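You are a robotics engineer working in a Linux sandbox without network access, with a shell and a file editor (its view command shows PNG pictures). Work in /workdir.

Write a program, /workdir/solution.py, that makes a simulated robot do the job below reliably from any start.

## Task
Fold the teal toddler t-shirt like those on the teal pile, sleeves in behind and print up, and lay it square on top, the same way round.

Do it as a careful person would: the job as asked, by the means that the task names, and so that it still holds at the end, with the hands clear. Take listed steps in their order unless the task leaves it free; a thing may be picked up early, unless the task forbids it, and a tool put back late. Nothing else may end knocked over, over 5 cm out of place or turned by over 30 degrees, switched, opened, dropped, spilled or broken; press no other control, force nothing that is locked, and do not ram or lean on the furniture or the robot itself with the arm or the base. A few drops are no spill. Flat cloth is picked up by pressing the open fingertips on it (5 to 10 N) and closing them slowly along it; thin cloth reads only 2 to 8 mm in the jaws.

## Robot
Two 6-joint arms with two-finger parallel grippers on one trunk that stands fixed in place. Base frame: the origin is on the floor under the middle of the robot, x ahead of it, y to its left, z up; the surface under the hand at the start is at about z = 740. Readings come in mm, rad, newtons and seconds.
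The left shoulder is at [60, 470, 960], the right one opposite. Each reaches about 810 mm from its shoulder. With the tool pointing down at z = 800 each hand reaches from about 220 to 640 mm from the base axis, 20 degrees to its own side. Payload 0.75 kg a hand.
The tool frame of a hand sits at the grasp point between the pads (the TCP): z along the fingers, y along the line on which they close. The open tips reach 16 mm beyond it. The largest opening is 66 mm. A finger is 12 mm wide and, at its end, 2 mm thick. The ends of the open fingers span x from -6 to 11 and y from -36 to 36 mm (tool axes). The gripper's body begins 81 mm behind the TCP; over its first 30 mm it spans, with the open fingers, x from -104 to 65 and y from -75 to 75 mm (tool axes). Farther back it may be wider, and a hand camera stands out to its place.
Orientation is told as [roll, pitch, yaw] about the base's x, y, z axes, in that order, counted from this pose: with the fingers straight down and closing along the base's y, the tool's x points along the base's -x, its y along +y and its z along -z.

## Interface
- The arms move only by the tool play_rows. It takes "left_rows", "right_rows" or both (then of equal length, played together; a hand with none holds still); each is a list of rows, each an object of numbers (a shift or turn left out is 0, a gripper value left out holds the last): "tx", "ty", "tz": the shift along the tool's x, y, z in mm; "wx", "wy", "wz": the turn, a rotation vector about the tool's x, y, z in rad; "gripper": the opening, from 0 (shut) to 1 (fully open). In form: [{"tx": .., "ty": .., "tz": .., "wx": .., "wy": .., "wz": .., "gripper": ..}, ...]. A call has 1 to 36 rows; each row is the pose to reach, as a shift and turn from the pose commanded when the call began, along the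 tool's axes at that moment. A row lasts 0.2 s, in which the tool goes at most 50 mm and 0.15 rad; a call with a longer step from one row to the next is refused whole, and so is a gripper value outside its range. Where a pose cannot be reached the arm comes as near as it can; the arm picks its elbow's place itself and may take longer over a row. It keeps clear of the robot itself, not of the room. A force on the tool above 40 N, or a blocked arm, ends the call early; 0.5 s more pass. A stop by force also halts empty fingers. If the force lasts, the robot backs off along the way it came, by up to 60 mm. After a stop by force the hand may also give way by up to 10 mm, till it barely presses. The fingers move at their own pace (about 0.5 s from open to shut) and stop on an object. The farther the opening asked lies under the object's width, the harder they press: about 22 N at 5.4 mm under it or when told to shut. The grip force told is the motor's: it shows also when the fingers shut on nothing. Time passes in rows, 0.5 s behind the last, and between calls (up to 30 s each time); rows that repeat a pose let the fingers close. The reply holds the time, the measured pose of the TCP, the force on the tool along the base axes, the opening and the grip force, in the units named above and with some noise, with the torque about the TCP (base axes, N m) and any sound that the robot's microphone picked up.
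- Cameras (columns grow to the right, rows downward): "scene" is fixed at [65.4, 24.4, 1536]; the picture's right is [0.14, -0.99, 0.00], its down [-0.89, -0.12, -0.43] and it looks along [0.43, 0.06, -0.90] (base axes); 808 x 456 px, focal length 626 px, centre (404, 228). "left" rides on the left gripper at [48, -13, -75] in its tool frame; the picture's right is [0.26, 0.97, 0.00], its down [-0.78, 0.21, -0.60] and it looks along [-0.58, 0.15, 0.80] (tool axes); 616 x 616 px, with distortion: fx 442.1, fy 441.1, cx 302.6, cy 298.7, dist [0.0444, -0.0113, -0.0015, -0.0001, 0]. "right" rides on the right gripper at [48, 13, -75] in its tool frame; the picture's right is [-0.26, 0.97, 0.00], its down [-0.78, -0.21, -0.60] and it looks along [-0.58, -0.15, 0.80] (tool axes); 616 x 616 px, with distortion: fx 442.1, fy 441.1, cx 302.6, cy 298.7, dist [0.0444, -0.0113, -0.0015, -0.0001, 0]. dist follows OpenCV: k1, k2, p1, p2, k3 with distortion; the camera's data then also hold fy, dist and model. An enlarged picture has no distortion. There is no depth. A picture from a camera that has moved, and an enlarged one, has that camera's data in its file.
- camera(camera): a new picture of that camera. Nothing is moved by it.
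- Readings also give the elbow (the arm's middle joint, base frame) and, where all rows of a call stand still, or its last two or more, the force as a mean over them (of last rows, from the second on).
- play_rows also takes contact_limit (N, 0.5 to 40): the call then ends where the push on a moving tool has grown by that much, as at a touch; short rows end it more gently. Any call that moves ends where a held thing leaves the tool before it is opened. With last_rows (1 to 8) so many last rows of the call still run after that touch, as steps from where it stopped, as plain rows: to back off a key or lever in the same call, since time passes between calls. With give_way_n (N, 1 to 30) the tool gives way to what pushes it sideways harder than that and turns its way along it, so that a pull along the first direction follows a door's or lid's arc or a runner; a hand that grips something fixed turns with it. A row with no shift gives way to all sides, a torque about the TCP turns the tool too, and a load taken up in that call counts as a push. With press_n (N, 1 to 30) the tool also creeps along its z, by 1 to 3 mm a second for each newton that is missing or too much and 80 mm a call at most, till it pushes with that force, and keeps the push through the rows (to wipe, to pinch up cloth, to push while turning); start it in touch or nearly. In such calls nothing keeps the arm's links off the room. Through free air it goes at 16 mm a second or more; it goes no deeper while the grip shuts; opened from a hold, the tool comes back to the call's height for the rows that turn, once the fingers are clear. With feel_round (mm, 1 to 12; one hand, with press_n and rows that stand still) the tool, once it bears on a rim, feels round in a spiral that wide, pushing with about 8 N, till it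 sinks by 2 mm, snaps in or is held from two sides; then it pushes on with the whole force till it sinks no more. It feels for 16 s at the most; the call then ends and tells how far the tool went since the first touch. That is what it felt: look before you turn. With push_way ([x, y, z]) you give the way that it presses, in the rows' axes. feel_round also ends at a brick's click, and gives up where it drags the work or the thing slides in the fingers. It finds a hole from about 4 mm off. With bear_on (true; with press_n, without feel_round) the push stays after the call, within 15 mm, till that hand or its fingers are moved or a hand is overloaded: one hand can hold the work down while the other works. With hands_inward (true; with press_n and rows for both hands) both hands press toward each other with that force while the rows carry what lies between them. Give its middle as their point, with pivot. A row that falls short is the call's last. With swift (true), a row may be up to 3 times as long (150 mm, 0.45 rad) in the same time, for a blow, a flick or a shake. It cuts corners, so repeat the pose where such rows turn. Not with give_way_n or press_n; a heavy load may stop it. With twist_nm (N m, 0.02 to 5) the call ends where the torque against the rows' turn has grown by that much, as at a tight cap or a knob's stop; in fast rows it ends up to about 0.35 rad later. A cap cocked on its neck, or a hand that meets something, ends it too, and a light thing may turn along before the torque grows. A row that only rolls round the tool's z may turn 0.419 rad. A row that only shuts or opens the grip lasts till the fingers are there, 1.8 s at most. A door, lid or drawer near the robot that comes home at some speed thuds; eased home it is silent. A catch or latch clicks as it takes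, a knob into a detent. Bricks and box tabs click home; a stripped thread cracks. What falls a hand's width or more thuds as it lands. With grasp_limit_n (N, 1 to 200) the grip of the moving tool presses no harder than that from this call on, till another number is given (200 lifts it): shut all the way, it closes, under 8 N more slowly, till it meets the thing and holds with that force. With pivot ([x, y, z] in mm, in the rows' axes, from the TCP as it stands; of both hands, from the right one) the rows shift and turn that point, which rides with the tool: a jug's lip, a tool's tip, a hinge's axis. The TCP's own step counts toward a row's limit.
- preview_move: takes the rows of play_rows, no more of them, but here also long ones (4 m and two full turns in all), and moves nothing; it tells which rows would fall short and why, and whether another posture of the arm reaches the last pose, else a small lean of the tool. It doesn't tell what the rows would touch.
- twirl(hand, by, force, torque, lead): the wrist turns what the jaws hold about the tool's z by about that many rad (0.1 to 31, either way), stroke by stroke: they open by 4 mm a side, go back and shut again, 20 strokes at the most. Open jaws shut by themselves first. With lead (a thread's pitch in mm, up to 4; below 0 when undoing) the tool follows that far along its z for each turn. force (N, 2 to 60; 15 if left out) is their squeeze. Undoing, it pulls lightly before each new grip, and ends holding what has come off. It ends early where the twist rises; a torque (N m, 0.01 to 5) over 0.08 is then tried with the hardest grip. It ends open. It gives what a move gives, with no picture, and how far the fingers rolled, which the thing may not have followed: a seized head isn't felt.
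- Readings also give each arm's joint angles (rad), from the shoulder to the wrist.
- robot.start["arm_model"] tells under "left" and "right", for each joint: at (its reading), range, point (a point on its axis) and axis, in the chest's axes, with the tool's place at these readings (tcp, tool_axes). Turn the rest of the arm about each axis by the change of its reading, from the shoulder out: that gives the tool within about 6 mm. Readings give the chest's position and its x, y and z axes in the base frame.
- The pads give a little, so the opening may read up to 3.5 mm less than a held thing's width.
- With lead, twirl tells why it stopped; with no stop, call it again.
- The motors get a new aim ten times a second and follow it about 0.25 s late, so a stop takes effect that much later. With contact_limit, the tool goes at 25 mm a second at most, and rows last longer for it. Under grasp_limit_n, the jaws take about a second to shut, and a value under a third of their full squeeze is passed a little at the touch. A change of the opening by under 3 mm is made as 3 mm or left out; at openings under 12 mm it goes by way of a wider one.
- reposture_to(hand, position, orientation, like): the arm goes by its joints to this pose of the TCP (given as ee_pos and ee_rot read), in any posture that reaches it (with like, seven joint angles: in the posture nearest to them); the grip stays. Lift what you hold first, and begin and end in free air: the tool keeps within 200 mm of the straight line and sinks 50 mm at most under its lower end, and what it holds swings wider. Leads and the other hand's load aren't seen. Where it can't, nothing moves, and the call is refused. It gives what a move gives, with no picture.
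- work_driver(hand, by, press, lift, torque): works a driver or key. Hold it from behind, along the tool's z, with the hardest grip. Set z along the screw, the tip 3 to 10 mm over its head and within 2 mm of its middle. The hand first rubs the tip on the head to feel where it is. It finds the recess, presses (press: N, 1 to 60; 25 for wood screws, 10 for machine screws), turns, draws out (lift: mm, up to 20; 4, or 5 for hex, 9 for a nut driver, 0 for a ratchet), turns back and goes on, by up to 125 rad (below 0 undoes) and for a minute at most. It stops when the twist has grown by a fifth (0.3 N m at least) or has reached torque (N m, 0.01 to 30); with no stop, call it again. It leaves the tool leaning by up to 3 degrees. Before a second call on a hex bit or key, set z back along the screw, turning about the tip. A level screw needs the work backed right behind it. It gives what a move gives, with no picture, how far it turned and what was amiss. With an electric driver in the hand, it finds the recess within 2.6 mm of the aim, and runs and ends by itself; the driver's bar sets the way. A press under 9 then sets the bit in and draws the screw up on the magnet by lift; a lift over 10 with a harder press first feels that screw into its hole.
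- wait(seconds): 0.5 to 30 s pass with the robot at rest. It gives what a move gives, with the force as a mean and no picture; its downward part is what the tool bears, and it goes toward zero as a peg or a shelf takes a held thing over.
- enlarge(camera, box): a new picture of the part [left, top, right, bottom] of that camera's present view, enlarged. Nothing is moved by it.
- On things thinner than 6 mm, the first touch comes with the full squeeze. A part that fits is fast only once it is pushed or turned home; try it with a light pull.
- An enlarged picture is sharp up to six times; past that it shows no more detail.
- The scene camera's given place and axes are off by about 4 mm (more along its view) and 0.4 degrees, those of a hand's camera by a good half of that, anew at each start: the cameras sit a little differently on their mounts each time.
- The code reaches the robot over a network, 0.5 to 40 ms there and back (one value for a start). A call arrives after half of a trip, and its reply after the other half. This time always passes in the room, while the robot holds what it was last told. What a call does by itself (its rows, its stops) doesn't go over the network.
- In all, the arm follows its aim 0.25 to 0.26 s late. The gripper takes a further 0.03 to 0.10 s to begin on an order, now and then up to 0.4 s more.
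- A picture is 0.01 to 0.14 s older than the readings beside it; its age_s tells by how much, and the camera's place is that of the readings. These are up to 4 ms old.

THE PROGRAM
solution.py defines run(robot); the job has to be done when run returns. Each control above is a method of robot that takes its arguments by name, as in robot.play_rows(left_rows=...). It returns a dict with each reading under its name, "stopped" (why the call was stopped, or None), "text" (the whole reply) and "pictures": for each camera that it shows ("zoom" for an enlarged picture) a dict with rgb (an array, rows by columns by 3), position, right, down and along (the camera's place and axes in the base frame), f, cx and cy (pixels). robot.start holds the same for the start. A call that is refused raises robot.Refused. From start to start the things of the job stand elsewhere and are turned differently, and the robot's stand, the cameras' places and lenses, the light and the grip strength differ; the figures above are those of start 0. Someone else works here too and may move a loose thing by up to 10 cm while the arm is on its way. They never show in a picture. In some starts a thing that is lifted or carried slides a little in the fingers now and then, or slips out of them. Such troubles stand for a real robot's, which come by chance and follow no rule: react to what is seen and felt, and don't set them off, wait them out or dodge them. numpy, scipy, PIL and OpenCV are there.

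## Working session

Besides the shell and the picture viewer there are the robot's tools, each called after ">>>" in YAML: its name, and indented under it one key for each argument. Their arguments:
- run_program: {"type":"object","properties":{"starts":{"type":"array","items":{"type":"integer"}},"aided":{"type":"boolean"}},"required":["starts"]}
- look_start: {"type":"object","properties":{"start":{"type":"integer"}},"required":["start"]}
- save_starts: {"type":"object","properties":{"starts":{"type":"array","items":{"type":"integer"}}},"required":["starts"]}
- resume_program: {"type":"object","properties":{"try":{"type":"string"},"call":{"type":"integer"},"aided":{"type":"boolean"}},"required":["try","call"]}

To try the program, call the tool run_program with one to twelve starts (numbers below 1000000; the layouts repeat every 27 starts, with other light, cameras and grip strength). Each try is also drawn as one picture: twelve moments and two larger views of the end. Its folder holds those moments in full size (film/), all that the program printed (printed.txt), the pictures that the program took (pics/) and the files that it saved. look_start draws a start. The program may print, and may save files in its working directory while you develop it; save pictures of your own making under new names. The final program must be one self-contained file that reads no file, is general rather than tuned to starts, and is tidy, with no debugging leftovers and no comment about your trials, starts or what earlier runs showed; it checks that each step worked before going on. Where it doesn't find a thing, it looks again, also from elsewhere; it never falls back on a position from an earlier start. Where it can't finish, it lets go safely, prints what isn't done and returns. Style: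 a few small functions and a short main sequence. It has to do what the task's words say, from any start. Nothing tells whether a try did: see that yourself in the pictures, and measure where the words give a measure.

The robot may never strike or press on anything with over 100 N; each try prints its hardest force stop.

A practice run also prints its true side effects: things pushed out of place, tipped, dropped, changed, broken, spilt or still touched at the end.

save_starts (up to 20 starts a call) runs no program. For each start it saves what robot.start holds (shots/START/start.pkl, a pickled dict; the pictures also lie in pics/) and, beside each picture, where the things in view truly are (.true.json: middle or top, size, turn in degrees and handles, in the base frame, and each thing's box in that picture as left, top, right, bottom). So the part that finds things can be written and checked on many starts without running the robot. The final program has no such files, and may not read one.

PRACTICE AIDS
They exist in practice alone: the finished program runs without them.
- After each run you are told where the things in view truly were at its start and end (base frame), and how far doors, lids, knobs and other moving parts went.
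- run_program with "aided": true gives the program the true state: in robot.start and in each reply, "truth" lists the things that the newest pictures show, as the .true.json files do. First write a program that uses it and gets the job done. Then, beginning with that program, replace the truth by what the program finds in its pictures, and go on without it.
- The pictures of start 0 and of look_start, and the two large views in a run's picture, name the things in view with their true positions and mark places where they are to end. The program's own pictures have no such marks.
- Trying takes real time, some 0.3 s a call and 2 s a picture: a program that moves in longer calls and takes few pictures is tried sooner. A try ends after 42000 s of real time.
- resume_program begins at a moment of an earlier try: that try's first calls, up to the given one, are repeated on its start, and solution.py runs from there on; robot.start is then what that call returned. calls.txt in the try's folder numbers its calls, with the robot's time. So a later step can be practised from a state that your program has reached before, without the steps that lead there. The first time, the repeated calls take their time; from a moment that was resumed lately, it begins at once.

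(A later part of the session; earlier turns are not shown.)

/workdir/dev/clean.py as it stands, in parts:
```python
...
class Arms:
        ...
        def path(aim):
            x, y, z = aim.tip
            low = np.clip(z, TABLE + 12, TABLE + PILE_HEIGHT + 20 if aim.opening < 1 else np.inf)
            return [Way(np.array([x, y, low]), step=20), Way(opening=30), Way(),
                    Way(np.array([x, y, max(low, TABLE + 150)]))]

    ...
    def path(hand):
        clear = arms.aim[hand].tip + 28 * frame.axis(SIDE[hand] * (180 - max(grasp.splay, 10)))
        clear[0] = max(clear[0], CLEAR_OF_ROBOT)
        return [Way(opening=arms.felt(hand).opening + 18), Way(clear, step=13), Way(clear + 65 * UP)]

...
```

```bash
cd /workdir; sed -n 480,940p solution.py
```

```text
    return None if offset is None else shift + along * offset / (along @ front.outward)


def settled(rim, hold):
    shift = edge_shift(rim, hold)
    return hold if shift is None else hold._replace(edge=hold.edge + shift)


def hand_error(arms, hand, hold, heights):
    """How far off a hovering hand sees its hold. If the edge doesn't show, it looks from higher and farther out."""
    def look():
        return edge_shift(Plan(arms.picture(hand), hold.edge, 90, heights, 1).rim(), hold)

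    error, hover = look(), arms.aim[hand]
    if error is None:
        arms.move({hand: [Way(hover.tip + 18 * hold.outward + 30 * UP), Way()]})
        error = look()
        arms.move({hand: [hover]})
    if error is None:
        raise Trouble("the cloth's edge is not where it was")
    return error


def press_lightly(arms, hands):
    """Let hands that touch the table rise or sink till they press enough to take cloth, yet can slide."""
    for _ in range(4):
        amiss = [hand for hand in hands if not LIGHT_PRESS[0] < arms.pressing(hand) < LIGHT_PRESS[1]]
        rise = {hand: 0.3 * give_of(hand, arms.aim[hand].tip) * np.sign(arms.pressing(hand) - np.mean(LIGHT_PRESS))
                for hand in amiss}
        arms.move({hand: [Way(arms.aim[hand].tip + rise[hand] * UP), Way()] for hand in amiss})


def pinch(arms, found, holds):
    """Press the open fingers down astride an edge and draw the outer one in. Returns how far off each hand was.

    A hand that leans forward creeps back as it presses, so it is set down a little ahead.
    """
    heights = found.shape.heights
    hover = (10 + 2 * heights[1]) * UP
    spot = {hand: hold.edge + hold.outward * (OVERHANG - hold.bite) / 2 for hand, hold in holds.items()}
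    arms.move({hand: [Way(spot[hand] + 70 * UP, hold.axes, hold.bite + OVERHANG), Way(spot[hand] + hover, step=25)]
               for hand, hold in holds.items()})
    check_unmoved(arms, found)
    errors = {}
    for hand, hold in holds.items():
        errors[hand] = hand_error(arms, hand, hold, heights)
        spot[hand] += errors[hand] + (arms.lag(hand) - CREEP * hold.axes[2, 0] * hold.axes[:, 0]) * (1, 1, 0)
    arms.move({hand: [Way(tip + hover - 4 * UP), Way(tip - 0.8 * give_of(hand, tip) * UP, step=8), Way()]
               for hand, tip in spot.items()})
    press_lightly(arms, holds)
    arms.move({hand: [Way(arms.aim[hand].tip - hold.outward * (hold.bite + OVERHANG) / 2, opening=0, step=4.5), Way()]
               for hand, hold in holds.items()})
    check_held(arms, holds, 1)
    return errors


def facing_out(hand, tip, frame, splay):
    """A hand that leans away from the other one and closes along u, turned by the splay as far as its wrist can."""
    side, arm = SIDE[hand], bearing(tip - SHOULDER[hand])
    roll = min((side * (frame.yaw - arm) + 90 + splay) % 360, 167)
    return downward(arm + side * roll, 16 + abs(splay) / 4)


def take(arms, found, holds, splay):
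    """Pinch with both hands, and note where they hold the cloth."""
    holds = {hand: settled(found.rim, hold) for hand, hold in holds.items()}
    grips = {hand: hold.edge - hold.bite * hold.outward for hand, hold in holds.items()}
    middle = Frame(blend(*grips.values(), 0.5), found.frame.yaw)
    offsets = {hand: middle.local(grip) + (0, TAUT * SIDE[hand]) for hand, grip in grips.items()}
    return Grasp(middle, offsets, pinch(arms, found, holds), splay)


def carry(arms, grasp, stops):
    """Take the point between the hands from stop to stop. A swing from 1 to -1 mirrors the grasp, as a fold does."""
    def way(hand, stop):
        tip = stop.middle.at(*grasp.offsets[hand] * (stop.swing, 1), stop.height) + grasp.errors[hand]
        return Way(tip, facing_out(hand, tip, stop.middle, stop.swing * grasp.splay), step=18)

    arms.move({hand: [way(hand, stop) for stop in stops] for hand in SIDE})
    check_held(arms, SIDE, 0.3)


def release(arms, grasp, frame):
    """Open the fingers and draw them off the end that they held, toward the robot."""
    def path(hand):
        clear = arms.aim[hand].tip + 28 * frame.axis(SIDE[hand] * (180 - max(grasp.splay, 10)))
        clear[0] = max(clear[0], CLEAR_OF_ROBOT)
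        return [Way(opening=arms.felt(hand).opening + 18), Way(clear, step=13), Way(clear + 65 * UP)]

    with suppress(Trouble):
        arms.move({hand: path(hand) for hand in SIDE})
    arms.let_go()


def slide(arms, found, goal, spots):
    """Press the cloth at one spot for each hand (u, v and the hand's yaw) and take it along the table."""
    def way(hand, share, height=None, step=45, deeper=0):
        (u, v, yaw), frame = spots[hand], found.frame.toward(goal, share)
        depth = 0.85 * give_of(hand, frame.at(u, v)) + deeper
        offset = height * UP if height else SPREAD * frame.axis(yaw) - depth * UP
        return Way(frame.at(u, v) + offset, downward(frame.yaw + yaw, 19), 50, step)

    def stroke(hand):
        deeper = (way(hand, 0).tip - arms.aim[hand].tip)[2]
        return [way(hand, share, deeper=deeper) for share in shares] + [way(hand, 1, 20, 15), way(hand, 1, 90)]

    travel = max(np.linalg.norm(way(hand, 1).tip - way(hand, 0).tip) for hand in spots)
    shares = np.linspace(0, 1, int(travel / 15 + abs(wrap(goal.yaw - found.frame.yaw)) / 15) + 2)[1:]
    arms.move({hand: [way(hand, 0, 90), way(hand, 0, 35, 30)] for hand in spots})
    check_unmoved(arms, found)
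    arms.move({hand: [way(hand, 0, 8, 14), way(hand, 0, step=12), Way()] for hand in spots})
    press_lightly(arms, spots)
    arms.move({hand: stroke(hand) for hand in spots})
    arms.park()


def bring(arms, shape, expected, goal, grip):
    """Slide the shirt to the goal, pressing it at grip (u, v) or as near to that as each hand reaches."""
    def spot(hand, side):
        u, v, ends = grip[0], side * grip[1], (found.frame, goal)
        while u > shape.outline[0, 0] + 30 and max(reach_of(hand, end.at(u, v)) for end in ends) > 655:
            u -= 10
        return u, v, side * 70

    for leeway in 12, 22, 26, 30:
        found = see(arms, shape, expected, size_of(shape) / 2 + 10, 40)
        if found.frame.close_to(goal, leeway, leeway / 3.5):
            return found.frame
        slide(arms, found, goal, {hand: spot(hand, side) for hand, side in SIDE.items()})
        expected = goal
    raise Trouble(f"the {shape.name} does not go where it is drawn")


# ---------------------------------------------------------------- moving the pile

Face = namedtuple("Face", "depth run_up least_x")

STRIDE, SKIM = 28, 4
FRICTION_RADIUS, PASSING_ROOM = 64, 52


def face_of(pile, course):
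    """The side on which the pile is pushed. A hand at a flank needs more room from the robot the more it is turned."""
    return Face(90, 54, 268 + abs(pile.yaw)) if course % 180 else Face(99, 26, 0)


def route(start, goal, avoid):
    """The quarter of the pile in which its goal lies, and the frames through which it can be pushed that way.

    The pile swings off the fingers unless they share the push. So its bends are gentle, and it slips sideways
    only to the outside of a bend, as far as balances the twist that turns it.
    """
    course = 90 * round(bearing(start.toward(goal, 0.5).local(goal.place)) / 90)
    depth, distance = face_of(start, course).depth, max(np.linalg.norm(goal.place - start.place), STRIDE)
    count = int(distance / STRIDE) + 1

    def frames(plan):
        result = [start]
        for turn, slip in plan[1:].reshape(-1, 2):
            result.append(result[-1].moved(0, 0, course + turn / 2).moved(plan[0], slip, turn / 2 - course))
        return result

    def cost(plan):
        way, (turn, slip) = frames(plan), plan[1:].reshape(-1, 2).T / plan[0]
        twist = FRICTION_RADIUS ** 2 * np.radians(turn)
        to_robot = [frame.place[0] - depth * frame.axis(course)[0] - face_of(frame, course).least_x for frame in way]
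        passed = np.reshape([frame.local(point) for frame in way for point in avoid], (-1, 2))
        cramped = np.minimum(np.r_[to_robot, off_outline(passed, PILE.outline) - PASSING_ROOM], 0)
        miss = np.append(goal.local(way[-1].place), wrap(way[-1].yaw - goal.yaw))
        return np.r_[(depth * slip + twist) / 8, twist / 16, cramped / 4, miss / 2.5]

    return course, frames(least_squares(cost, np.r_[distance / count, np.zeros(2 * count)]).x)


def skim(arms, hand, ways):
    """Take fingers that touch the table through these places, just over it.

    On the table they jam, and too high over it they take only the top shirt. So their height is set right after
    each short stretch. They sink slowly, and rise whenever they touch the table again.
    """
    level = height = arms.height(hand) + SKIM
    arms.move({hand: [Way(arms.aim[hand].tip * (1, 1, 0) + (TABLE + height) * UP)]})
    for way in ways:
        arms.move({hand: [way._replace(tip=way.tip + height * UP)]})
        level = arms.height(hand) + SKIM if arms.pressing(hand) > 9 else level - 0.4
        height += 0.8 * (level - arms.height(hand))


def push_pile(arms, hand, course, frames, back):
    """Push the pile's foot through these frames with the open fingers, which lean back by the given angle."""
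    def way(pile, gap, height=0, step=15):
        facing, (depth, _, least_x) = pile.moved(0, 0, course), face_of(pile, course)
        axes = lean(downward(facing.yaw if course % 180 else pile.yaw), facing.axis(180), back if course else 0)
        return Way(np.maximum(facing.at(-depth - gap, 0, height), (least_x, -np.inf, 0)), axes, FULL_OPENING, step)

    ahead, first, last = Way(axes=downward(0)), frames[0], frames[-1]
    run_up = face_of(first, course).run_up
    descent = [way(first, run_up, height, step) for height, step in [(140, 45), (40, 30), (-4, 11)]]
    arms.move({hand: [ahead, *descent, Way()]})
    press_lightly(arms, [hand])
    if arms.height(hand) > 16:
        raise Trouble("the fingers have come down on the pile")
    skim(arms, hand, [way(first, gap) for gap in range(run_up - 18, 0, -18)] + [way(frame, 0) for frame in frames])
    arms.move({hand: [way(last, 25, 20), way(last, 30, 150, 40), ahead]})


class Pile:
    """The pile, and the place that it came from once it has been moved."""

    def __init__(self):
        self.frame, self.home, self.shape = None, None, PILE

    def spot(self, arms):
        self.frame = spot_pile(arms, self.shape, self.frame)

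    def push(self, arms, goal, hand="right", avoid=()):
        """Push the pile toward the goal, with the left hand only as far as that reaches."""
        course, frames = route(self.frame, goal, avoid)
        frames = [frame for frame in frames if hand == "right" or frame.place[1] > -195]
        self.home = self.home or self.frame
        arms.park(SIDE.keys() - {hand})
        push_pile(arms, hand, course, frames, 0 if self.shape is PILE else 22)
        self.frame = frames[-1]

    def make_room(self, arms, shape, frames):
        """Push the pile aside if it lies where this shape is to go."""
        sides = np.vstack(np.linspace(shape.outline, np.roll(shape.outline, 1, 0), 12))
        taken = np.array([frame.at(u, v) for frame in frames for u, v in sides])
        for least in 42, 30:
            self.spot(arms)
            room = off_outline(self.frame.local(taken), PILE.outline).min()
            if room > least:
                break
            self.push(arms, self.frame.moved(0, room - 65))
        arms.park()

    def berth(self, point, distance):
        """The frame that the pile can be pushed to sideways so that this point lies at that distance along its u."""
        way = point - self.frame.place
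        yaw = np.clip(bearing(way) - np.degrees(np.arccos(distance / np.linalg.norm(way))), -5, 15)
        return Frame(point, yaw).moved(-distance, 0)

    def fetch(self, arms, goal, corner):
        """Push the pile sideways past the shirt's corner into the goal's line, no matter how far along it."""
        for _ in range(3):
            self.spot(arms)
            self.push(arms, goal, avoid=[corner])
            arms.park()
            self.frame = see(arms, PILE, goal).frame
            goal = goal.moved(goal.local(self.frame.place)[0], 0)
            if self.frame.close_to(goal, 35, 18):
                return
        raise Trouble("the pile has not come within reach")

    def put_back(self, arms):
        """The left hand begins, till the right one gets round the pile."""
        self.spot(arms)
        if in_front(self.frame):
            self.push(arms, self.home, "left")
            arms.park()
        for pushes_left in (3, 2, 1, 0):
            self.spot(arms)
            if self.frame.close_to(self.home, 32, 18):
                return
            if pushes_left:
                self.push(arms, self.home)
        raise Trouble("it does not go where it is pushed")


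# ---------------------------------------------------------------- the steps

Flap = namedtuple("Flap", "edge slant flank landing")

CORNER = Flap((HEM + 25, 150), 0, -25, (HEM + 27, 34))
SLEEVE = Flap((-37, 199), 40, 30, (4, -26))
ARC = [(0, 12), (0.1, 25), (0.28, 37), (0.5, 42), (0.72, 38), (0.9, 26), (1, 15)]

SHOULDER_SPLAY = 42
LIFT = [(0, 12, 1), (-8, 55, 0.8), (-25, 115, 0.4), (-44, 150, 0)]
HEM_AFTER_LIFT, SHORT_OF_HEM = -262, -4
LAY_DOWN = [(0.25, 150), (0.4, 138), (0.55, 122), (0.8, 76), (0.94, 42), (1, 22)]

FOLD_PLACE, FOLD_TO_PILE = np.array([486, -12]), 155
FOLD_BITE, TIPS_TO_PRINT = 32, 94
OVER_PILE = [(165, 87), (125, 105), (90, 135), (65, 130), (40, 100), (25, 63)]


def attempt(arms, step, *arguments):
    """Every step begins by looking, so one that goes wrong can be begun again."""
    for tries_left in (2, 1, 0):
        try:
            return step(arms, *arguments)
        except Trouble:
            if not tries_left:
                raise
            arms.let_go()


def centre(arms, pile):
    """Slide the open shirt in front of the robot, then draw it away by its shoulders, which takes out the slack."""
    shirt = see(arms, FLAT, Frame((520, 50), 0), 200, 40).frame
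    near, far = Frame((min(shirt.place[0], 520), 0), 0), Frame((550, 0), 0)
    pile.make_room(arms, FLAT, [near, far])
    shirt = bring(arms, FLAT, shirt, near, (-80, 125))
    return bring(arms, FLAT, shirt, far, (15, 125))


def fold(arms, shirt, before, after, hand, flap):
    """Fold a flap in, again if need be, till the shirt has the shape that it should have after it."""
    found, reason = see(arms, before, shirt), "the fold has not stayed"
    for _ in range(4):
        try:
            fold_in(arms, found, hand, flap)
            found = see(arms, after, found.frame, otherwise=before)
        except Trouble as trouble:
            reason = trouble
            arms.let_go()
            found = see(arms, before, found.frame, otherwise=after)
        if found.shape is after:
            return found.frame
    raise Trouble(reason)


def fold_in(arms, found, hand, flap):
    """Take a flap by its edge, which may slant toward the hem, and lay it over on the shirt's back."""
    side, shirt = SIDE[hand], found.frame
    outward, along = shirt.axis(side * (90 + flap.slant)), shirt.axis(side * flap.slant)
    edge, marks = shirt.at(*np.multiply(flap.edge, (1, side))), square_marks(outward, flap.flank * along)
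    hold = settled(found.rim, Hold(edge, outward, marks, lean(downward(bearing(along)), outward, 3), 26))
    error = pinch(arms, found, {hand: hold})[hand]
    start = hold.edge - hold.bite * outward + error
    end = shirt.at(*np.multiply(flap.landing, (1, side))) + np.clip(error, -11, 11)
    arms.move({hand: [Way(blend(start, end, share) + height * UP,
                          downward(shirt.yaw + side * flap.slant * (1 - 2 * share)), 0, 25) for share, height in ARC]})
    check_held(arms, [hand], 0.3)
    clear = end - 35 * shirt.axis(side * (90 - flap.slant)) + 15 * UP
    arms.move({hand: [Way(opening=22), Way(clear, step=15), Way(clear + 60 * UP)]})
    arms.park([hand])


def shoulder_hold(found, hand):
    """A hold on the slant across a shoulder corner, which takes the folded-in sleeve too."""
    side, strip = SIDE[hand], found.frame
    edge = strip.at(*found.scale * SIDE_IN[-1] * (1, side) - (4, 0))
    outward, aside = strip.axis(side * SHOULDER_SPLAY), strip.axis(side * 90)
    marks = Mark(-11 * strip.axis(), aside, 12), Mark(11 * strip.axis() - 14 * aside, strip.axis(side * 22), 11)
    return Hold(edge, outward, marks, lean(facing_out(hand, edge, strip, SHOULDER_SPLAY), outward, 7), 33)


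def middle_of_hem(picture, expected):
    rim = Plan(picture, expected.place, 160, STRIP.heights, 2).rim()
    u = -(edge_offset(rim, expected.at(0, 0), expected.axis(180), 50) or 0)
    left, right = (edge_offset(rim, expected.at(u + 30, side * 84), expected.axis(side * 90), 25) or 0
                   for side in (1, -1))
    return expected.at(u, (left - right) / 2)


def fold_in_half(arms, strip):
    """Lift the shoulders, see where that has drawn the hem, and lay them on it. The print is then up."""
    found = see(arms, STRIP, strip)
    grasp = take(arms, found, {hand: shoulder_hold(found, hand) for hand in SIDE}, SHOULDER_SPLAY)
    lift = [Stop(grasp.middle.moved(u, 0), height, swing) for u, height, swing in LIFT]
    carry(arms, grasp, lift)
    top = lift[-1].middle
    hem = middle_of_hem(arms.picture("scene"), top.moved(HEM_AFTER_LIFT, 0))
    end = Frame(hem, bearing(top.place - hem[:2])).moved(SHORT_OF_HEM, 0)
    carry(arms, grasp, [Stop(top.toward(end, share), height, -share) for share, height in LAY_DOWN])
    release(arms, grasp, end)
    return end.moved(60, 0, 180)


def turn_round(arms, bundle, goal):
    """Draw the folded shirt away from the robot and turn it on the table, half of the way at a stroke."""
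    for _ in range(6):
        found = see(arms, BUNDLE, bundle, 200, 44)
        (x, _), yaw = found.frame.place, found.frame.yaw
        turn = (goal.yaw - yaw + 270) % 360 - 270
        if abs(turn) < 20:
            return found.frame
        share = 0 if x < 355 else 0.5 if abs(turn) > 110 else 1
        bundle = Frame(blend(found.frame.place, goal.place, max(share, 0.5)), yaw + share * turn)
        angle = 90 - share * turn / 2 - yaw
        u, v, _ = 66 * heading(angle)
        slide(arms, found, bundle, {"left": (u, v, angle - 28), "right": (-u, -v, angle - 152)})
    raise Trouble("the shirt has not turned round")


def meet_pile(arms, bundle, pile):
    """Bring the folded shirt and the pile in line, the same way round, with the pile nearer to the robot."""
    reach = FOLD_TO_PILE - BUNDLE.outline[0, 0]
    berth = pile.berth(FOLD_PLACE, FOLD_TO_PILE)
    bundle = attempt(arms, turn_round, bundle, berth.moved(reach - 85, 0))
    bundle = attempt(arms, bring, BUNDLE, bundle, berth.moved(reach + 5, 0), (-5, 62))
    attempt(arms, pile.fetch, berth, bundle.at(*BUNDLE.outline[-1]))
    if pile.frame.local(bundle.place)[0] < reach - 14:
        return attempt(arms, bring, BUNDLE, bundle, pile.frame.moved(reach + 5, 0), (-5, 62))
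    return bundle


def fold_hold(found, hand):
    """A hold on the fold opposite the collar, a little way in from its corner."""
    side, bundle, back = SIDE[hand], found.frame, found.frame.axis(180)
    u, v = BUNDLE.outline[0] * found.scale
    edge = bundle.at(u, side * (v - 20))
    axes = lean(facing_out(hand, edge, bundle, 0), back, 8)
    return Hold(edge, back, square_marks(back, 20 * bundle.axis(side * 90)), axes, FOLD_BITE)


def lay_on_pile(arms, bundle, pile):
    """Draw the shirt by its fold over the pile, so high that it doesn't drag on it. Its print tells where to stop."""
    pile.frame = see(arms, PILE, pile.frame).frame
    found = see(arms, BUNDLE, bundle)
    half_length = np.ptp(BUNDLE.outline[:, 0]) * found.scale[0] / 2
    grasp = take(arms, found, {hand: fold_hold(found, hand) for hand in SIDE}, 0)
    end, short = pile.frame.moved(FOLD_BITE - half_length, 0), OVER_PILE[-1][0]
    carry(arms, grasp, [Stop(grasp.middle, 15), Stop(grasp.middle.moved(-12, 0), 70)]
          + [Stop(end.moved(u, 0), height) for u, height in OVER_PILE])
    pile.shape = FULL_PILE
    top = print_top(arms.picture("scene"), pile.frame)
    if top is not None:
        miss = (half_length - TIPS_TO_PRINT + short, 0) - top
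        end = end.moved(*np.clip(miss * (0.9, 0.45), (-18, -4), (18, 4)))
    carry(arms, grasp, [Stop(end, PILE_HEIGHT + 18)])
    release(arms, grasp, end)


def check_square(arms, pile):
    outside = off_outline(pile.frame.local(see(arms, FULL_PILE, pile.frame).rim.points), FULL_PILE.outline)
    if np.sum((outside > 22) & (outside < 45)) > 5:
        raise Trouble("it sticks out over the pile's edge")


def fold_and_stack(arms, pile):
    arms.park()
    shirt = attempt(arms, centre, pile)
    stages, flaps = [FLAT, *NARROWING, STRIP], [(hand, flap) for hand in SIDE for flap in (CORNER, SLEEVE)]
    for before, after, (hand, flap) in zip(stages, stages[1:], flaps):
        shirt = fold(arms, shirt, before, after, hand, flap)
    shirt = attempt(arms, bring, STRIP, shirt, Frame((495, 0), 0), (-215, 60))
    shirt = attempt(arms, fold_in_half, shirt)
    shirt = meet_pile(arms, shirt, pile)
    attempt(arms, lay_on_pile, shirt, pile)
    check_square(arms, pile)


def run(robot):
    arms, pile = Arms(robot), Pile()
    try:
        fold_and_stack(arms, pile)
    except Trouble as trouble:
        print("The shirt is not folded neatly on the pile:", trouble)
        arms.let_go()
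    try:
        if pile.home:
            attempt(arms, pile.put_back)
    except Trouble as trouble:
        print("The pile is not back in its place:", trouble)
    arms.let_go()
```

```bash
cd /workdir; cat dev/meas.py; cat dev/wid.py; for d in runs/047_*; do echo $d $(ls $d/pics/*_right.png | tail -1) $(wc -c < $d/printed.txt); done; cat runs/047_start1137/pics/237_right.json
```

```text
"""meas.py RUN [starts]: pile alone and the stack, both rectified in the pile's own frame, with the pile's box and 15/25 mm margins"""
import sys,glob,os; sys.path.insert(0,'/workdir/dev')
from cl import load,sheet
exec(open('/workdir/src/main.py').read())
RES=0.7; H=140
def rect(p,fr,z):
    s=np.arange(H,-H,-RES); U,V=np.meshgrid(s,s,indexing='ij')
    P=np.append(fr.place,z)+U[...,None]*fr.axis()+V[...,None]*fr.axis(90)
    c,r=project(p,P); return np.ascontiguousarray(cv2.remap(p['rgb'],(c-.5).astype(np.float32),(r-.5).astype(np.float32),cv2.INTER_CUBIC))
def box(im,m,col):
    f=lambda a:int((H-a)/RES); cv2.rectangle(im,(f(90+m),f(99.5+m)),(f(-90-m),f(-99.5-m)),col,1)
ims=[]
ds=sorted(glob.glob(f'/workdir/runs/{sys.argv[1]}_start*'),key=lambda s:int(s.split('start')[-1]))
for d in ds:
    run=os.path.basename(d)
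    if sys.argv[2:] and run.split('start')[1] not in sys.argv[2:]: continue
    fs=sorted(os.path.basename(f) for f in glob.glob(d+'/pics/*.png'))
    sc=[int(f[:3]) for f in fs if 'scene' in f]; l=[int(f[:3]) for f in fs if 'left' in f][-1]
    b=load(run,[n for n in sc if n<l][-2]); a=load(run,[n for n in sc if n>l][1])
    fr=find(b,PILE,Frame((330,-30),5)).frame.moved(4,0)
    i,j=rect(b,fr,775),rect(a,fr,790)
    for im in i,j:
        box(im,0,(255,255,0)); box(im,25,(255,0,0))
    cv2.putText(i,run,(3,12),0,0.45,(255,255,255),1)
    ims.append(np.hstack([i,j]))
sheet(ims,2)
"""wid.py RUN...: edges of the strip and of the stack"""
import sys,glob,os; sys.path.insert(0,'/workdir/dev')
from cl import load,sheet
exec(open('/workdir/src/main.py').read())
RES=1.2
def rect(p,fr,z):
    U,V=np.meshgrid(np.arange(130,-310,-RES),np.arange(125,-125,-RES),indexing='ij')
    P=np.append(fr.place,z)+U[...,None]*fr.axis()+V[...,None]*fr.axis(90)
    c,r=project(p,P); return np.ascontiguousarray(cv2.remap(p['rgb'],(c-.5).astype(np.float32),(r-.5).astype(np.float32),cv2.INTER_CUBIC))
def edges(p,fr,hs,us):
    rim=Plan(p,fr.place,320,hs,1).rim(); q=fr.local(rim.points); out=[]
    for u in us:
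        m=(abs(q[:,0]-u)<10)&(abs(q[:,1])<125)&(abs(q[:,1])>55)
        l,r=q[m&(q[:,1]>0),1],q[m&(q[:,1]<0),1]
        out.append((np.median(l) if len(l) else np.nan,np.median(r) if len(r) else np.nan))
    return np.array(out)
ims=[];A=[];B=[]
for R in sys.argv[1:]:
  for d in sorted(glob.glob(f'/workdir/runs/{R}_start*'),key=lambda s:int(s.split('start')[-1])):
    run=os.path.basename(d)
    fs=sorted(os.path.basename(f) for f in glob.glob(d+'/pics/*.png'))
    sc=[int(f[:3]) for f in fs if 'scene' in f]; L=[int(f[:3]) for f in fs if 'left' in f]
    try:
        p=load(run,[n for n in sc if n<L[-2]][-2]); f=find(p,STRIP,Frame((495,0),0))
        e=edges(p,f.frame,STRIP.heights,(60,0,-60,-120,-190,-260))
        l=L[-1]; b=load(run,[n for n in sc if n<l][-2]); a=load(run,[n for n in sc if n>l][1])
        fr=find(b,PILE,Frame((330,-30),5)).frame
        g=edges(a,fr,(48,50),(55,0,-60))
    except Exception as x: print(run,'-',x); continue
    A.append(e);B.append(g)
    print(run[:3],run.split('start')[1].rjust(4),'strip',np.round(e[:,0]-e[:,1]),'stack L',np.round(g[:,0]),'R',np.round(g[:,1]),'box',np.round(np.nanmax(g[:,0])-np.nanmin(g[:,1])))
    im=rect(p,f.frame,744); cv2.putText(im,run[4:],(3,12),0,0.42,(255,255,255),1)
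    for v in 90,0,-90: x=int((125-v)/RES); im[::4,x]=(255,255,0)
    ims.append(im)
A=np.array(A);B=np.array(B)
print('strip',np.round(np.nanmean(A[...,0]-A[...,1],0)),np.round(np.nanstd(A[...,0]-A[...,1],0)))
print('stack',np.round(np.nanmean(B,0)).T,np.round(np.nanstd(B,0)).T)
sheet(ims,8)
runs/047_start1114 runs/047_start1114/pics/230_right.png 0
runs/047_start1127 runs/047_start1127/pics/259_right.png 0
runs/047_start1137 runs/047_start1137/pics/237_right.png 0
runs/047_start1141 runs/047_start1141/pics/233_right.png 0
runs/047_start1143 runs/047_start1143/pics/225_right.png 0
runs/047_start1144 runs/047_start1144/pics/234_right.png 0
runs/047_start1148 runs/047_start1148/pics/204_right.png 0
runs/047_start1150 runs/047_start1150/pics/224_right.png 0
runs/047_start1151 runs/047_start1151/pics/221_right.png 0
runs/047_start1154 runs/047_start1154/pics/244_right.png 0
runs/047_start1159 runs/047_start1159/pics/212_right.png 0
runs/047_start1160 runs/047_start1160/pics/218_right.png 0
{"position": [302.8, -539.7, 992.1], "right": [-0.2735, 0.9569, -0.097], "down": [0.9306, 0.2888, 0.2252], "along": [0.2435, -0.0287, -0.9695], "f": 442.1, "cx": 302.6, "cy": 298.7, "fy": 441.1, "dist": [0.0444, -0.0113, -0.0015, -0.0001, 0], "model": "radial", "age_s": 0.041}
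```

```bash
cd /workdir; cat > dev/endv.py <<'E'
"""endv.py RUN: the last right-hand picture of each try"""
import sys,glob,os,cv2,numpy as np
ims=[]
for d in sorted(glob.glob(f'/workdir/runs/{sys.argv[1]}_start*'),key=lambda s:int(s.split('start')[-1])):
    f=sorted(glob.glob(d+'/pics/*_right.png'))[-1]
    im=cv2.resize(cv2.imread(f),(450,450),interpolation=cv2.INTER_AREA)
    cv2.putText(im,os.path.basename(d),(3,16),0,0.55,(255,255,255),1); ims.append(im)
while len(ims)%4: ims.append(np.zeros_like(ims[0]))
cv2.imwrite('/workdir/dev/end_'+sys.argv[1]+'.png',np.vstack([np.hstack(ims[i:i+4]) for i in range(0,len(ims),4)]))
E
python3 dev/endv.py 047
```

```text
(no output)
```

View /workdir/dev/end_047.png

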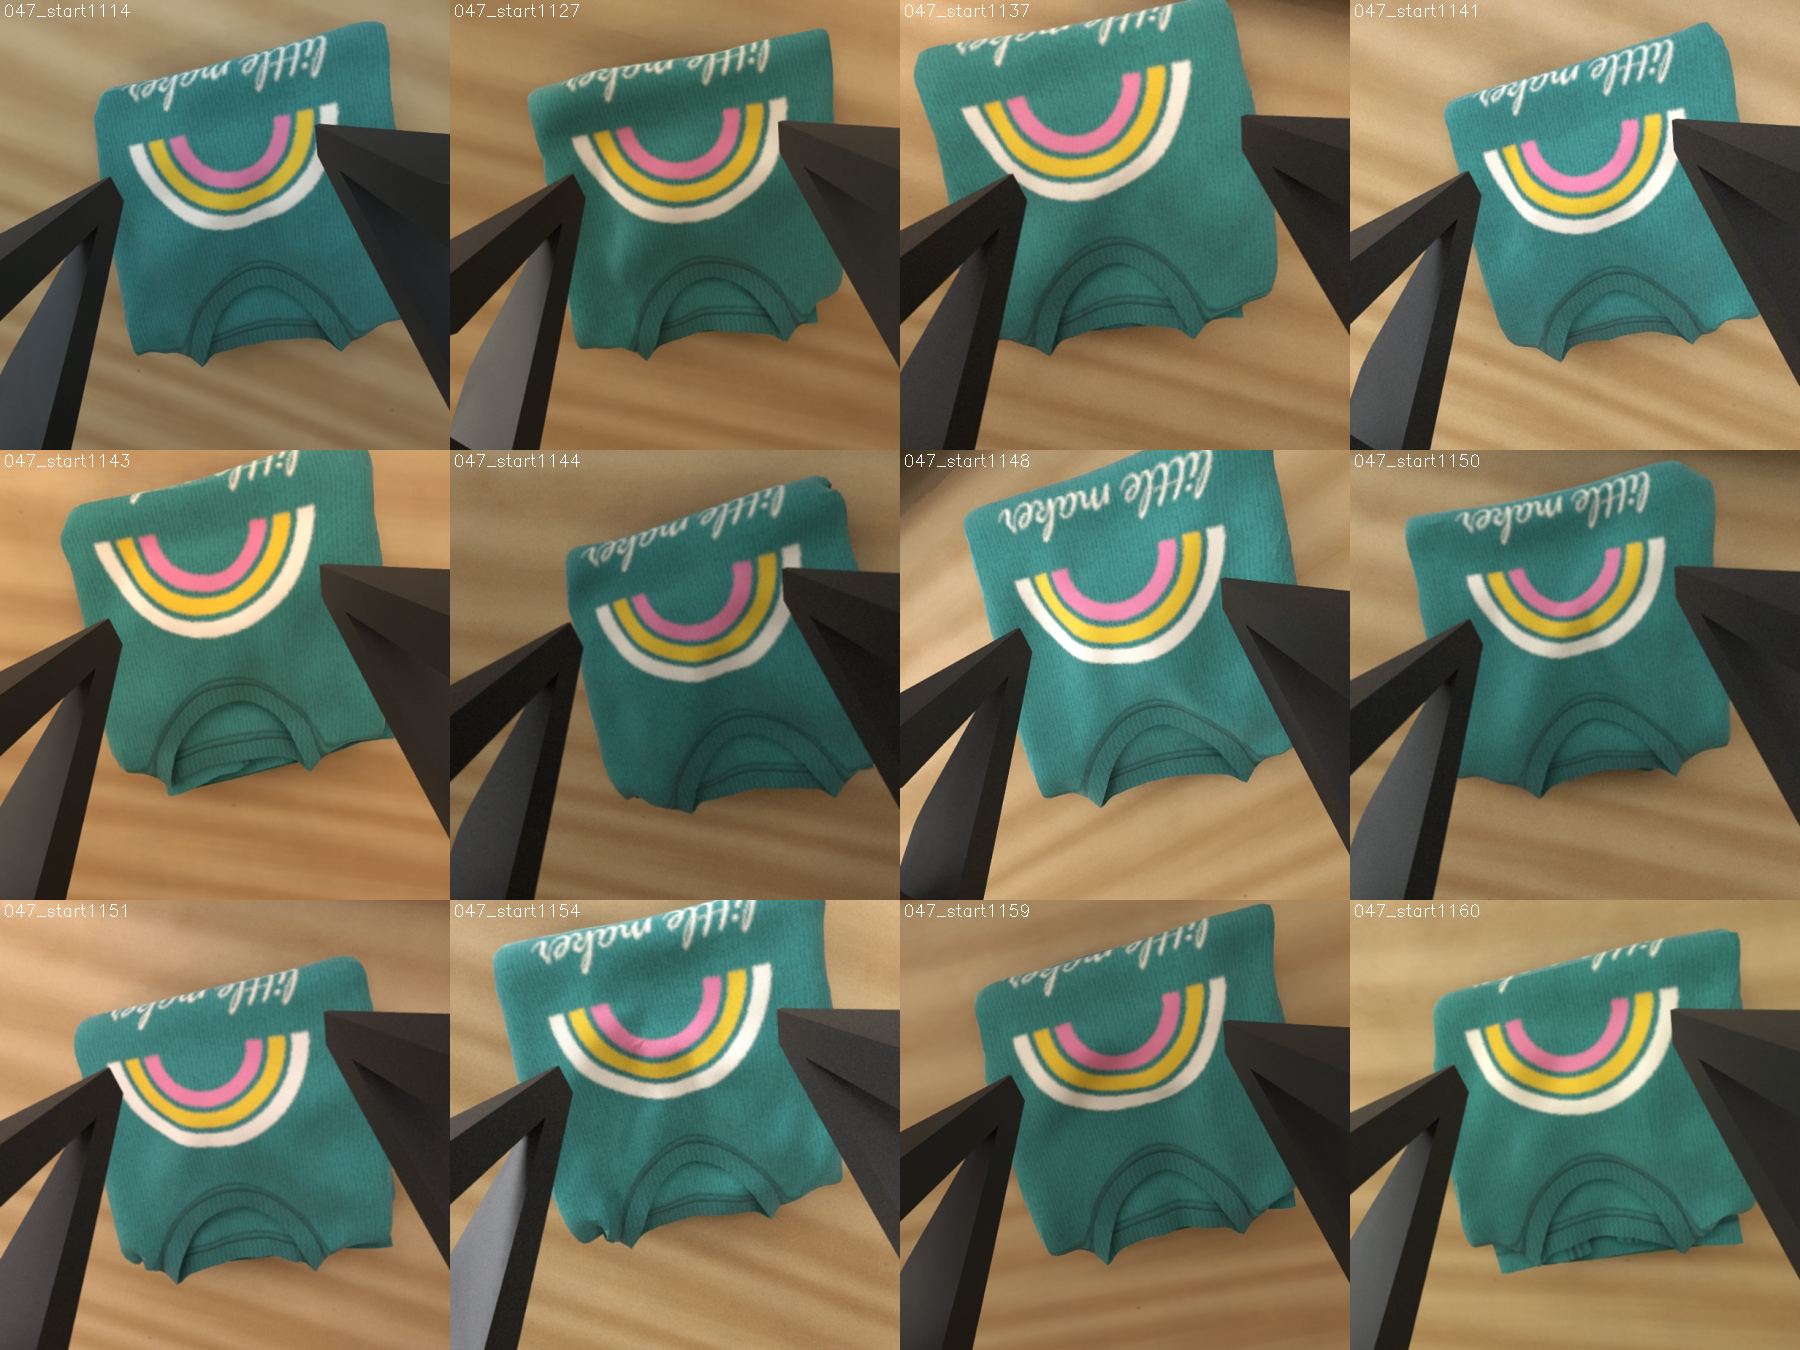

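>>> run_program:
  starts: [1161,1162,1163,1165,1166,1167,1169,1172,1173,1174,1176,1179]

```text
start 1161: the program ran to its end; ended at 309 s after 211 calls; force stops 0; side effects: none; picture: runs/048_start1161/film.png
truly, at the start (base frame, mm): teal toddler t-shirt middle [439.0, 88.0, 742.0], its own corners (two of the hem, then the upper outer ends) [[215.0, -33.0, 742.0], [256.0, 265.0, 743.0], [570.0, 303.0, 743.0], [508.0, -153.0, 743.0]], the middle of its top edge [617.0, 64.0, 742.0], 100% lying open; folded teal t-shirt middle [376.0, -301.0, 770.0], turned -104.0 degrees; folded teal t-shirt middle [381.0, -298.0, 750.0], turned -107.0 degrees
truly, at the end (base frame, mm): teal toddler t-shirt middle [349.0, -316.0, 792.0], its own corners (two of the hem, then the upper outer ends) [[430.0, -328.0, 789.0], [418.0, -370.0, 792.0], [375.0, -296.0, 800.0], [328.0, -258.0, 790.0]], the middle of its top edge [444.0, -340.0, 784.0], 29% lying open; folded teal t-shirt middle [367.0, -315.0, 770.0], turned -106.0 degrees; folded teal t-shirt middle [368.0, -318.0, 750.0], turned -106.0 degrees

start 1162: the program ran to its end; ended at 290 s after 194 calls; force stops 0; side effects: none; picture: runs/048_start1162/film.png
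truly, at the start (base frame, mm): teal toddler t-shirt middle [433.0, 64.0, 742.0], its own corners (two of the hem, then the upper outer ends) [[233.0, -93.0, 742.0], [223.0, 208.0, 743.0], [526.0, 298.0, 743.0], [542.0, -162.0, 743.0]], the middle of its top edge [613.0, 70.0, 742.0], 100% lying open; folded teal t-shirt middle [320.0, -409.0, 770.0], turned -94.0 degrees; folded teal t-shirt middle [325.0, -404.0, 750.0], turned -96.0 degrees
truly, at the end (base frame, mm): teal toddler t-shirt middle [322.0, -420.0, 792.0], its own corners (two of the hem, then the upper outer ends) [[403.0, -417.0, 789.0], [402.0, -456.0, 790.0], [360.0, -389.0, 805.0], [299.0, -374.0, 791.0]], the middle of its top edge [418.0, -438.0, 786.0], 28% lying open; folded teal t-shirt middle [340.0, -407.0, 770.0], turned -96.0 degrees; folded teal t-shirt middle [346.0, -409.0, 750.0], turned -96.0 degrees

start 1163: the program ran to its end; ended at 294 s after 189 calls; force stops 0; side effects: none; picture: runs/048_start1163/film.png
truly, at the start (base frame, mm): teal toddler t-shirt middle [454.0, 43.0, 742.0], its own corners (two of the hem, then the upper outer ends) [[244.0, -101.0, 742.0], [254.0, 200.0, 743.0], [562.0, 270.0, 743.0], [548.0, -190.0, 743.0]], the middle of its top edge [634.0, 37.0, 742.0], 100% lying open; folded teal t-shirt middle [424.0, -363.0, 770.0], turned -79.0 degrees; folded teal t-shirt middle [429.0, -354.0, 750.0], turned -82.0 degrees
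truly, at the end (base frame, mm): teal toddler t-shirt middle [413.0, -371.0, 792.0], its own corners (two of the hem, then the upper outer ends) [[496.0, -322.0, 790.0], [510.0, -382.0, 791.0], [404.0, -367.0, 785.0], [399.0, -342.0, 793.0]], the middle of its top edge [504.0, -359.0, 792.0], 28% lying open; folded teal t-shirt middle [427.0, -373.0, 770.0], turned -83.0 degrees; folded teal t-shirt middle [428.0, -369.0, 750.0], turned -83.0 degrees

start 1165: the program ran to its end; ended at 285 s after 194 calls; force stops 0; side effects: none; picture: runs/048_start1165/film.png
truly, at the start (base frame, mm): teal toddler t-shirt middle [442.0, 28.0, 742.0], its own corners (two of the hem, then the upper outer ends) [[244.0, -132.0, 742.0], [230.0, 169.0, 743.0], [532.0, 263.0, 743.0], [554.0, -197.0, 743.0]], the middle of its top edge [622.0, 37.0, 742.0], 100% lying open; folded teal t-shirt middle [357.0, -430.0, 770.0], turned -92.0 degrees
truly, at the end (base frame, mm): teal toddler t-shirt middle [366.0, -419.0, 793.0], its own corners (two of the hem, then the upper outer ends) [[451.0, -405.0, 789.0], [450.0, -438.0, 792.0], [349.0, -403.0, 797.0], [370.0, -411.0, 787.0]], the middle of its top edge [464.0, -431.0, 795.0], 28% lying open; folded teal t-shirt middle [375.0, -419.0, 770.0], turned -93.0 degrees; folded teal t-shirt middle [384.0, -421.0, 750.0], turned -93.0 degrees

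start 1166: the program ran to its end; ended at 292 s after 193 calls; force stops 0; side effects: none; picture: runs/048_start1166/film.png
truly, at the start (base frame, mm): teal toddler t-shirt middle [438.0, 49.0, 742.0], its own corners (two of the hem, then the upper outer ends) [[217.0, -77.0, 742.0], [251.0, 222.0, 742.0], [564.0, 267.0, 743.0], [512.0, -191.0, 743.0]], the middle of its top edge [617.0, 29.0, 742.0], 100% lying open; folded teal t-shirt middle [454.0, -430.0, 770.0], turned -81.0 degrees; folded teal t-shirt middle [459.0, -420.0, 750.0], turned -84.0 degrees
truly, at the end (base frame, mm): teal toddler t-shirt middle [457.0, -412.0, 792.0], its own corners (two of the hem, then the upper outer ends) [[538.0, -384.0, 789.0], [548.0, -410.0, 790.0], [478.0, -364.0, 803.0], [432.0, -395.0, 796.0]], the middle of its top edge [551.0, -397.0, 792.0], 28% lying open; folded teal t-shirt middle [473.0, -402.0, 770.0], turned -80.0 degrees; folded teal t-shirt middle [481.0, -396.0, 750.0], turned -80.0 degrees

start 1167: the program ran to its end; ended at 281 s after 191 calls; force stops 0; side effects: none; picture: runs/048_start1167/film.png
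truly, at the start (base frame, mm): teal toddler t-shirt middle [413.0, -26.0, 742.0], its own corners (two of the hem, then the upper outer ends) [[187.0, -142.0, 742.0], [234.0, 155.0, 742.0], [549.0, 186.0, 743.0], [477.0, -269.0, 743.0]], the middle of its top edge [591.0, -54.0, 742.0], 100% lying open; folded teal t-shirt middle [439.0, -407.0, 770.0], turned -62.0 degrees; folded teal t-shirt middle [440.0, -399.0, 750.0], turned -64.0 degrees
truly, at the end (base frame, mm): teal toddler t-shirt middle [447.0, -387.0, 793.0], its own corners (two of the hem, then the upper outer ends) [[511.0, -328.0, 790.0], [523.0, -348.0, 790.0], [439.0, -344.0, 801.0], [413.0, -382.0, 793.0]], the middle of its top edge [536.0, -349.0, 791.0], 27% lying open; folded teal t-shirt middle [453.0, -389.0, 770.0], turned -64.0 degrees; folded teal t-shirt middle [456.0, -389.0, 750.0], turned -64.0 degrees

start 1169: the program ran to its end; ended at 281 s after 193 calls; force stops 0; side effects: none; picture: runs/048_start1169/film.png
truly, at the start (base frame, mm): teal toddler t-shirt middle [420.0, 64.0, 742.0], its own corners (two of the hem, then the upper outer ends) [[191.0, -46.0, 742.0], [246.0, 250.0, 742.0], [561.0, 272.0, 743.0], [477.0, -181.0, 743.0]], the middle of its top edge [597.0, 31.0, 742.0], 100% lying open; folded teal t-shirt middle [368.0, -359.0, 770.0], turned -86.0 degrees; folded teal t-shirt middle [374.0, -353.0, 750.0], turned -89.0 degrees
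truly, at the end (base frame, mm): teal toddler t-shirt middle [366.0, -366.0, 793.0], its own corners (two of the hem, then the upper outer ends) [[444.0, -347.0, 790.0], [448.0, -384.0, 790.0], [390.0, -337.0, 803.0], [348.0, -358.0, 786.0]], the middle of its top edge [464.0, -356.0, 782.0], 28% lying open; folded teal t-shirt middle [383.0, -361.0, 770.0], turned -87.0 degrees; folded teal t-shirt middle [386.0, -362.0, 750.0], turned -88.0 degrees

start 1172: the program ran to its end; ended at 291 s after 190 calls; force stops 0; side effects: none; picture: runs/048_start1172/film.png
truly, at the start (base frame, mm): teal toddler t-shirt middle [437.0, 115.0, 742.0], its own corners (two of the hem, then the upper outer ends) [[239.0, -45.0, 742.0], [225.0, 256.0, 742.0], [527.0, 350.0, 743.0], [549.0, -110.0, 743.0]], the middle of its top edge [617.0, 124.0, 742.0], 100% lying open; folded teal t-shirt middle [446.0, -387.0, 770.0], turned -96.0 degrees; folded teal t-shirt middle [451.0, -382.0, 750.0], turned -99.0 degrees
truly, at the end (base frame, mm): teal toddler t-shirt middle [437.0, -372.0, 792.0], its own corners (two of the hem, then the upper outer ends) [[524.0, -358.0, 790.0], [529.0, -399.0, 792.0], [438.0, -399.0, 789.0], [384.0, -342.0, 789.0]], the middle of its top edge [534.0, -384.0, 792.0], 28% lying open; folded teal t-shirt middle [452.0, -373.0, 770.0], turned -95.0 degrees; folded teal t-shirt middle [459.0, -374.0, 750.0], turned -96.0 degrees

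start 1173: the program ran to its end; ended at 296 s after 201 calls; force stops 0; side effects: none; picture: runs/048_start1173/film.png
truly, at the start (base frame, mm): teal toddler t-shirt middle [415.0, -52.0, 742.0], its own corners (two of the hem, then the upper outer ends) [[242.0, -239.0, 742.0], [185.0, 57.0, 742.0], [470.0, 193.0, 743.0], [558.0, -259.0, 743.0]], the middle of its top edge [591.0, -18.0, 742.0], 100% lying open; folded teal t-shirt middle [394.0, -474.0, 770.0], turned -93.0 degrees; folded teal t-shirt middle [399.0, -470.0, 750.0], turned -95.0 degrees
truly, at the end (base frame, mm): teal toddler t-shirt middle [390.0, -465.0, 792.0], its own corners (two of the hem, then the upper outer ends) [[473.0, -452.0, 789.0], [482.0, -493.0, 791.0], [432.0, -431.0, 799.0], [356.0, -437.0, 790.0]], the middle of its top edge [488.0, -477.0, 789.0], 27% lying open; folded teal t-shirt middle [406.0, -460.0, 770.0], turned -93.0 degrees; folded teal t-shirt middle [411.0, -463.0, 750.0], turned -93.0 degrees

start 1174: the program ran to its end; ended at 319 s after 213 calls; force stops 0; side effects: none; picture: runs/048_start1174/film.png
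truly, at the start (base frame, mm): teal toddler t-shirt middle [460.0, 15.0, 742.0], its own corners (two of the hem, then the upper outer ends) [[256.0, -137.0, 742.0], [254.0, 164.0, 742.0], [559.0, 246.0, 743.0], [562.0, -214.0, 743.0]], the middle of its top edge [640.0, 16.0, 742.0], 100% lying open; folded teal t-shirt middle [333.0, -415.0, 770.0], turned -75.0 degrees
truly, at the end (base frame, mm): teal toddler t-shirt middle [319.0, -417.0, 792.0], its own corners (two of the hem, then the upper outer ends) [[402.0, -392.0, 789.0], [414.0, -416.0, 790.0], [325.0, -396.0, 797.0], [289.0, -367.0, 791.0]], the middle of its top edge [406.0, -417.0, 792.0], 29% lying open; folded teal t-shirt middle [324.0, -416.0, 770.0], turned -79.0 degrees; folded teal t-shirt middle [330.0, -411.0, 750.0], turned -79.0 degrees

start 1176: the program ran to its end; ended at 310 s after 209 calls; force stops 0; side effects: none; picture: runs/048_start1176/film.png
truly, at the start (base frame, mm): teal toddler t-shirt middle [438.0, 12.0, 742.0], its own corners (two of the hem, then the upper outer ends) [[234.0, -140.0, 742.0], [232.0, 162.0, 743.0], [538.0, 243.0, 743.0], [540.0, -217.0, 743.0]], the middle of its top edge [618.0, 13.0, 742.0], 100% lying open; folded teal t-shirt middle [339.0, -398.0, 770.0], turned -101.0 degrees; folded teal t-shirt middle [344.0, -394.0, 750.0], turned -104.0 degrees
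truly, at the end (base frame, mm): teal toddler t-shirt middle [349.0, -400.0, 791.0], its own corners (two of the hem, then the upper outer ends) [[435.0, -382.0, 790.0], [420.0, -442.0, 789.0], [378.0, -353.0, 799.0], [357.0, -408.0, 786.0]], the middle of its top edge [450.0, -404.0, 783.0], 29% lying open; folded teal t-shirt middle [376.0, -385.0, 770.0], turned -93.0 degrees; folded teal t-shirt middle [384.0, -387.0, 750.0], turned -93.0 degrees

start 1179: the program ran to its end; ended at 289 s after 189 calls; force stops 0; side effects: none; picture: runs/048_start1179/film.png
truly, at the start (base frame, mm): teal toddler t-shirt middle [407.0, -26.0, 742.0], its own corners (two of the hem, then the upper outer ends) [[192.0, -162.0, 742.0], [213.0, 138.0, 743.0], [524.0, 196.0, 743.0], [492.0, -263.0, 743.0]], the middle of its top edge [586.0, -39.0, 742.0], 100% lying open; folded teal t-shirt middle [385.0, -397.0, 770.0], turned -110.0 degrees; folded teal t-shirt middle [388.0, -395.0, 750.0], turned -113.0 degrees
truly, at the end (base frame, mm): teal toddler t-shirt middle [364.0, -399.0, 792.0], its own corners (two of the hem, then the upper outer ends) [[458.0, -415.0, 790.0], [428.0, -455.0, 793.0], [352.0, -416.0, 786.0], [346.0, -378.0, 785.0]], the middle of its top edge [447.0, -435.0, 787.0], 29% lying open; folded teal t-shirt middle [381.0, -396.0, 770.0], turned -111.0 degrees; folded teal t-shirt middle [379.0, -399.0, 750.0], turned -113.0 degrees
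```

```bash
cd /workdir; cmp solution.py src/main.py && echo same; cat runs/048_*/printed.txt; python3 dev/wid.py 048; python3 dev/meas.py 048; python3 dev/endv.py 048; ls -la m.png dev/m.png 2>/dev/null; grep -n "def sheet" -A8 dev/cl.py
```

```text
same
048 1161 strip [164. 165. 164. 166. 167. 158.] stack L [88. 87. 86.] R [-89. -91. -90.] box 179.0
048 1162 strip [165. 163. 164. 165. 163. 154.] stack L [87. 86. 83.] R [-101.  -98.  -93.] box 188.0
048 1163 strip [158. 161. 163. 162. 164. 161.] stack L [97. 94. 89.] R [-85. -84. -81.] box 182.0
048 1165 strip [ nan 162. 164. 165. 163. 153.] stack L [95. 95. 93.] R [-87. -93. -87.] box 188.0
048 1166 strip [163. 162. 164. 165. 163. 158.] stack L [88. 87. 84.] R [-91. -89. -87.] box 179.0
048 1167 strip [ nan 153. 156. 159. 161. 151.] stack L [95. 95. 88.] R [-90. -87. -81.] box 185.0
048 1169 strip [166. 163. 159. 162. 162. 156.] stack L [93. 90. 89.] R [-92. -89. -89.] box 185.0
048 1172 strip [163. 165. 163. 164. 160. 155.] stack L [93. 92. 89.] R [-94. -89. -84.] box 187.0
048 1173 strip [152. 153. 157. 157. 154. 155.] stack L [88. 88. 85.] R [-96. -90. -83.] box 184.0
048 1174 strip [ nan 164. 164. 165. 160. 151.] stack L [88. 90. 91.] R [-95. -89. -82.] box 186.0
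048 1176 strip [162. 164. 164. 164. 167. 159.] stack L [85. 85. 81.] R [ -97. -101.  -95.] box 186.0
048 1179 strip [167. 170. 172. 175. 172. 157.] stack L [90. 91. 90.] R [-99. -98. -92.] box 190.0
strip [162. 162. 163. 164. 163. 156.] [4. 5. 4. 4. 4. 3.]
stack [[ 91.  90.  87.]
 [-93. -91. -87.]] [[4. 3. 3.]
 [5. 5. 5.]]
-rw-r--r-- 1 agent agent 4928823 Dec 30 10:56 m.png
14:def sheet(ims,cols):
15-    while len(ims)%cols: ims.append(np.zeros_like(ims[0]))
16-    save(np.vstack([np.hstack(ims[i:i+cols]) for i in range(0,len(ims),cols)]))
17-if __name__=='__main__':
18-    ims=[]
19-    for a in sys.argv[2:]:
20-        r,ns=a.split(':'); ims+=[view(r,int(n)) for n in ns.split(',')]
21-    sheet(ims,int(sys.argv[1]))
```

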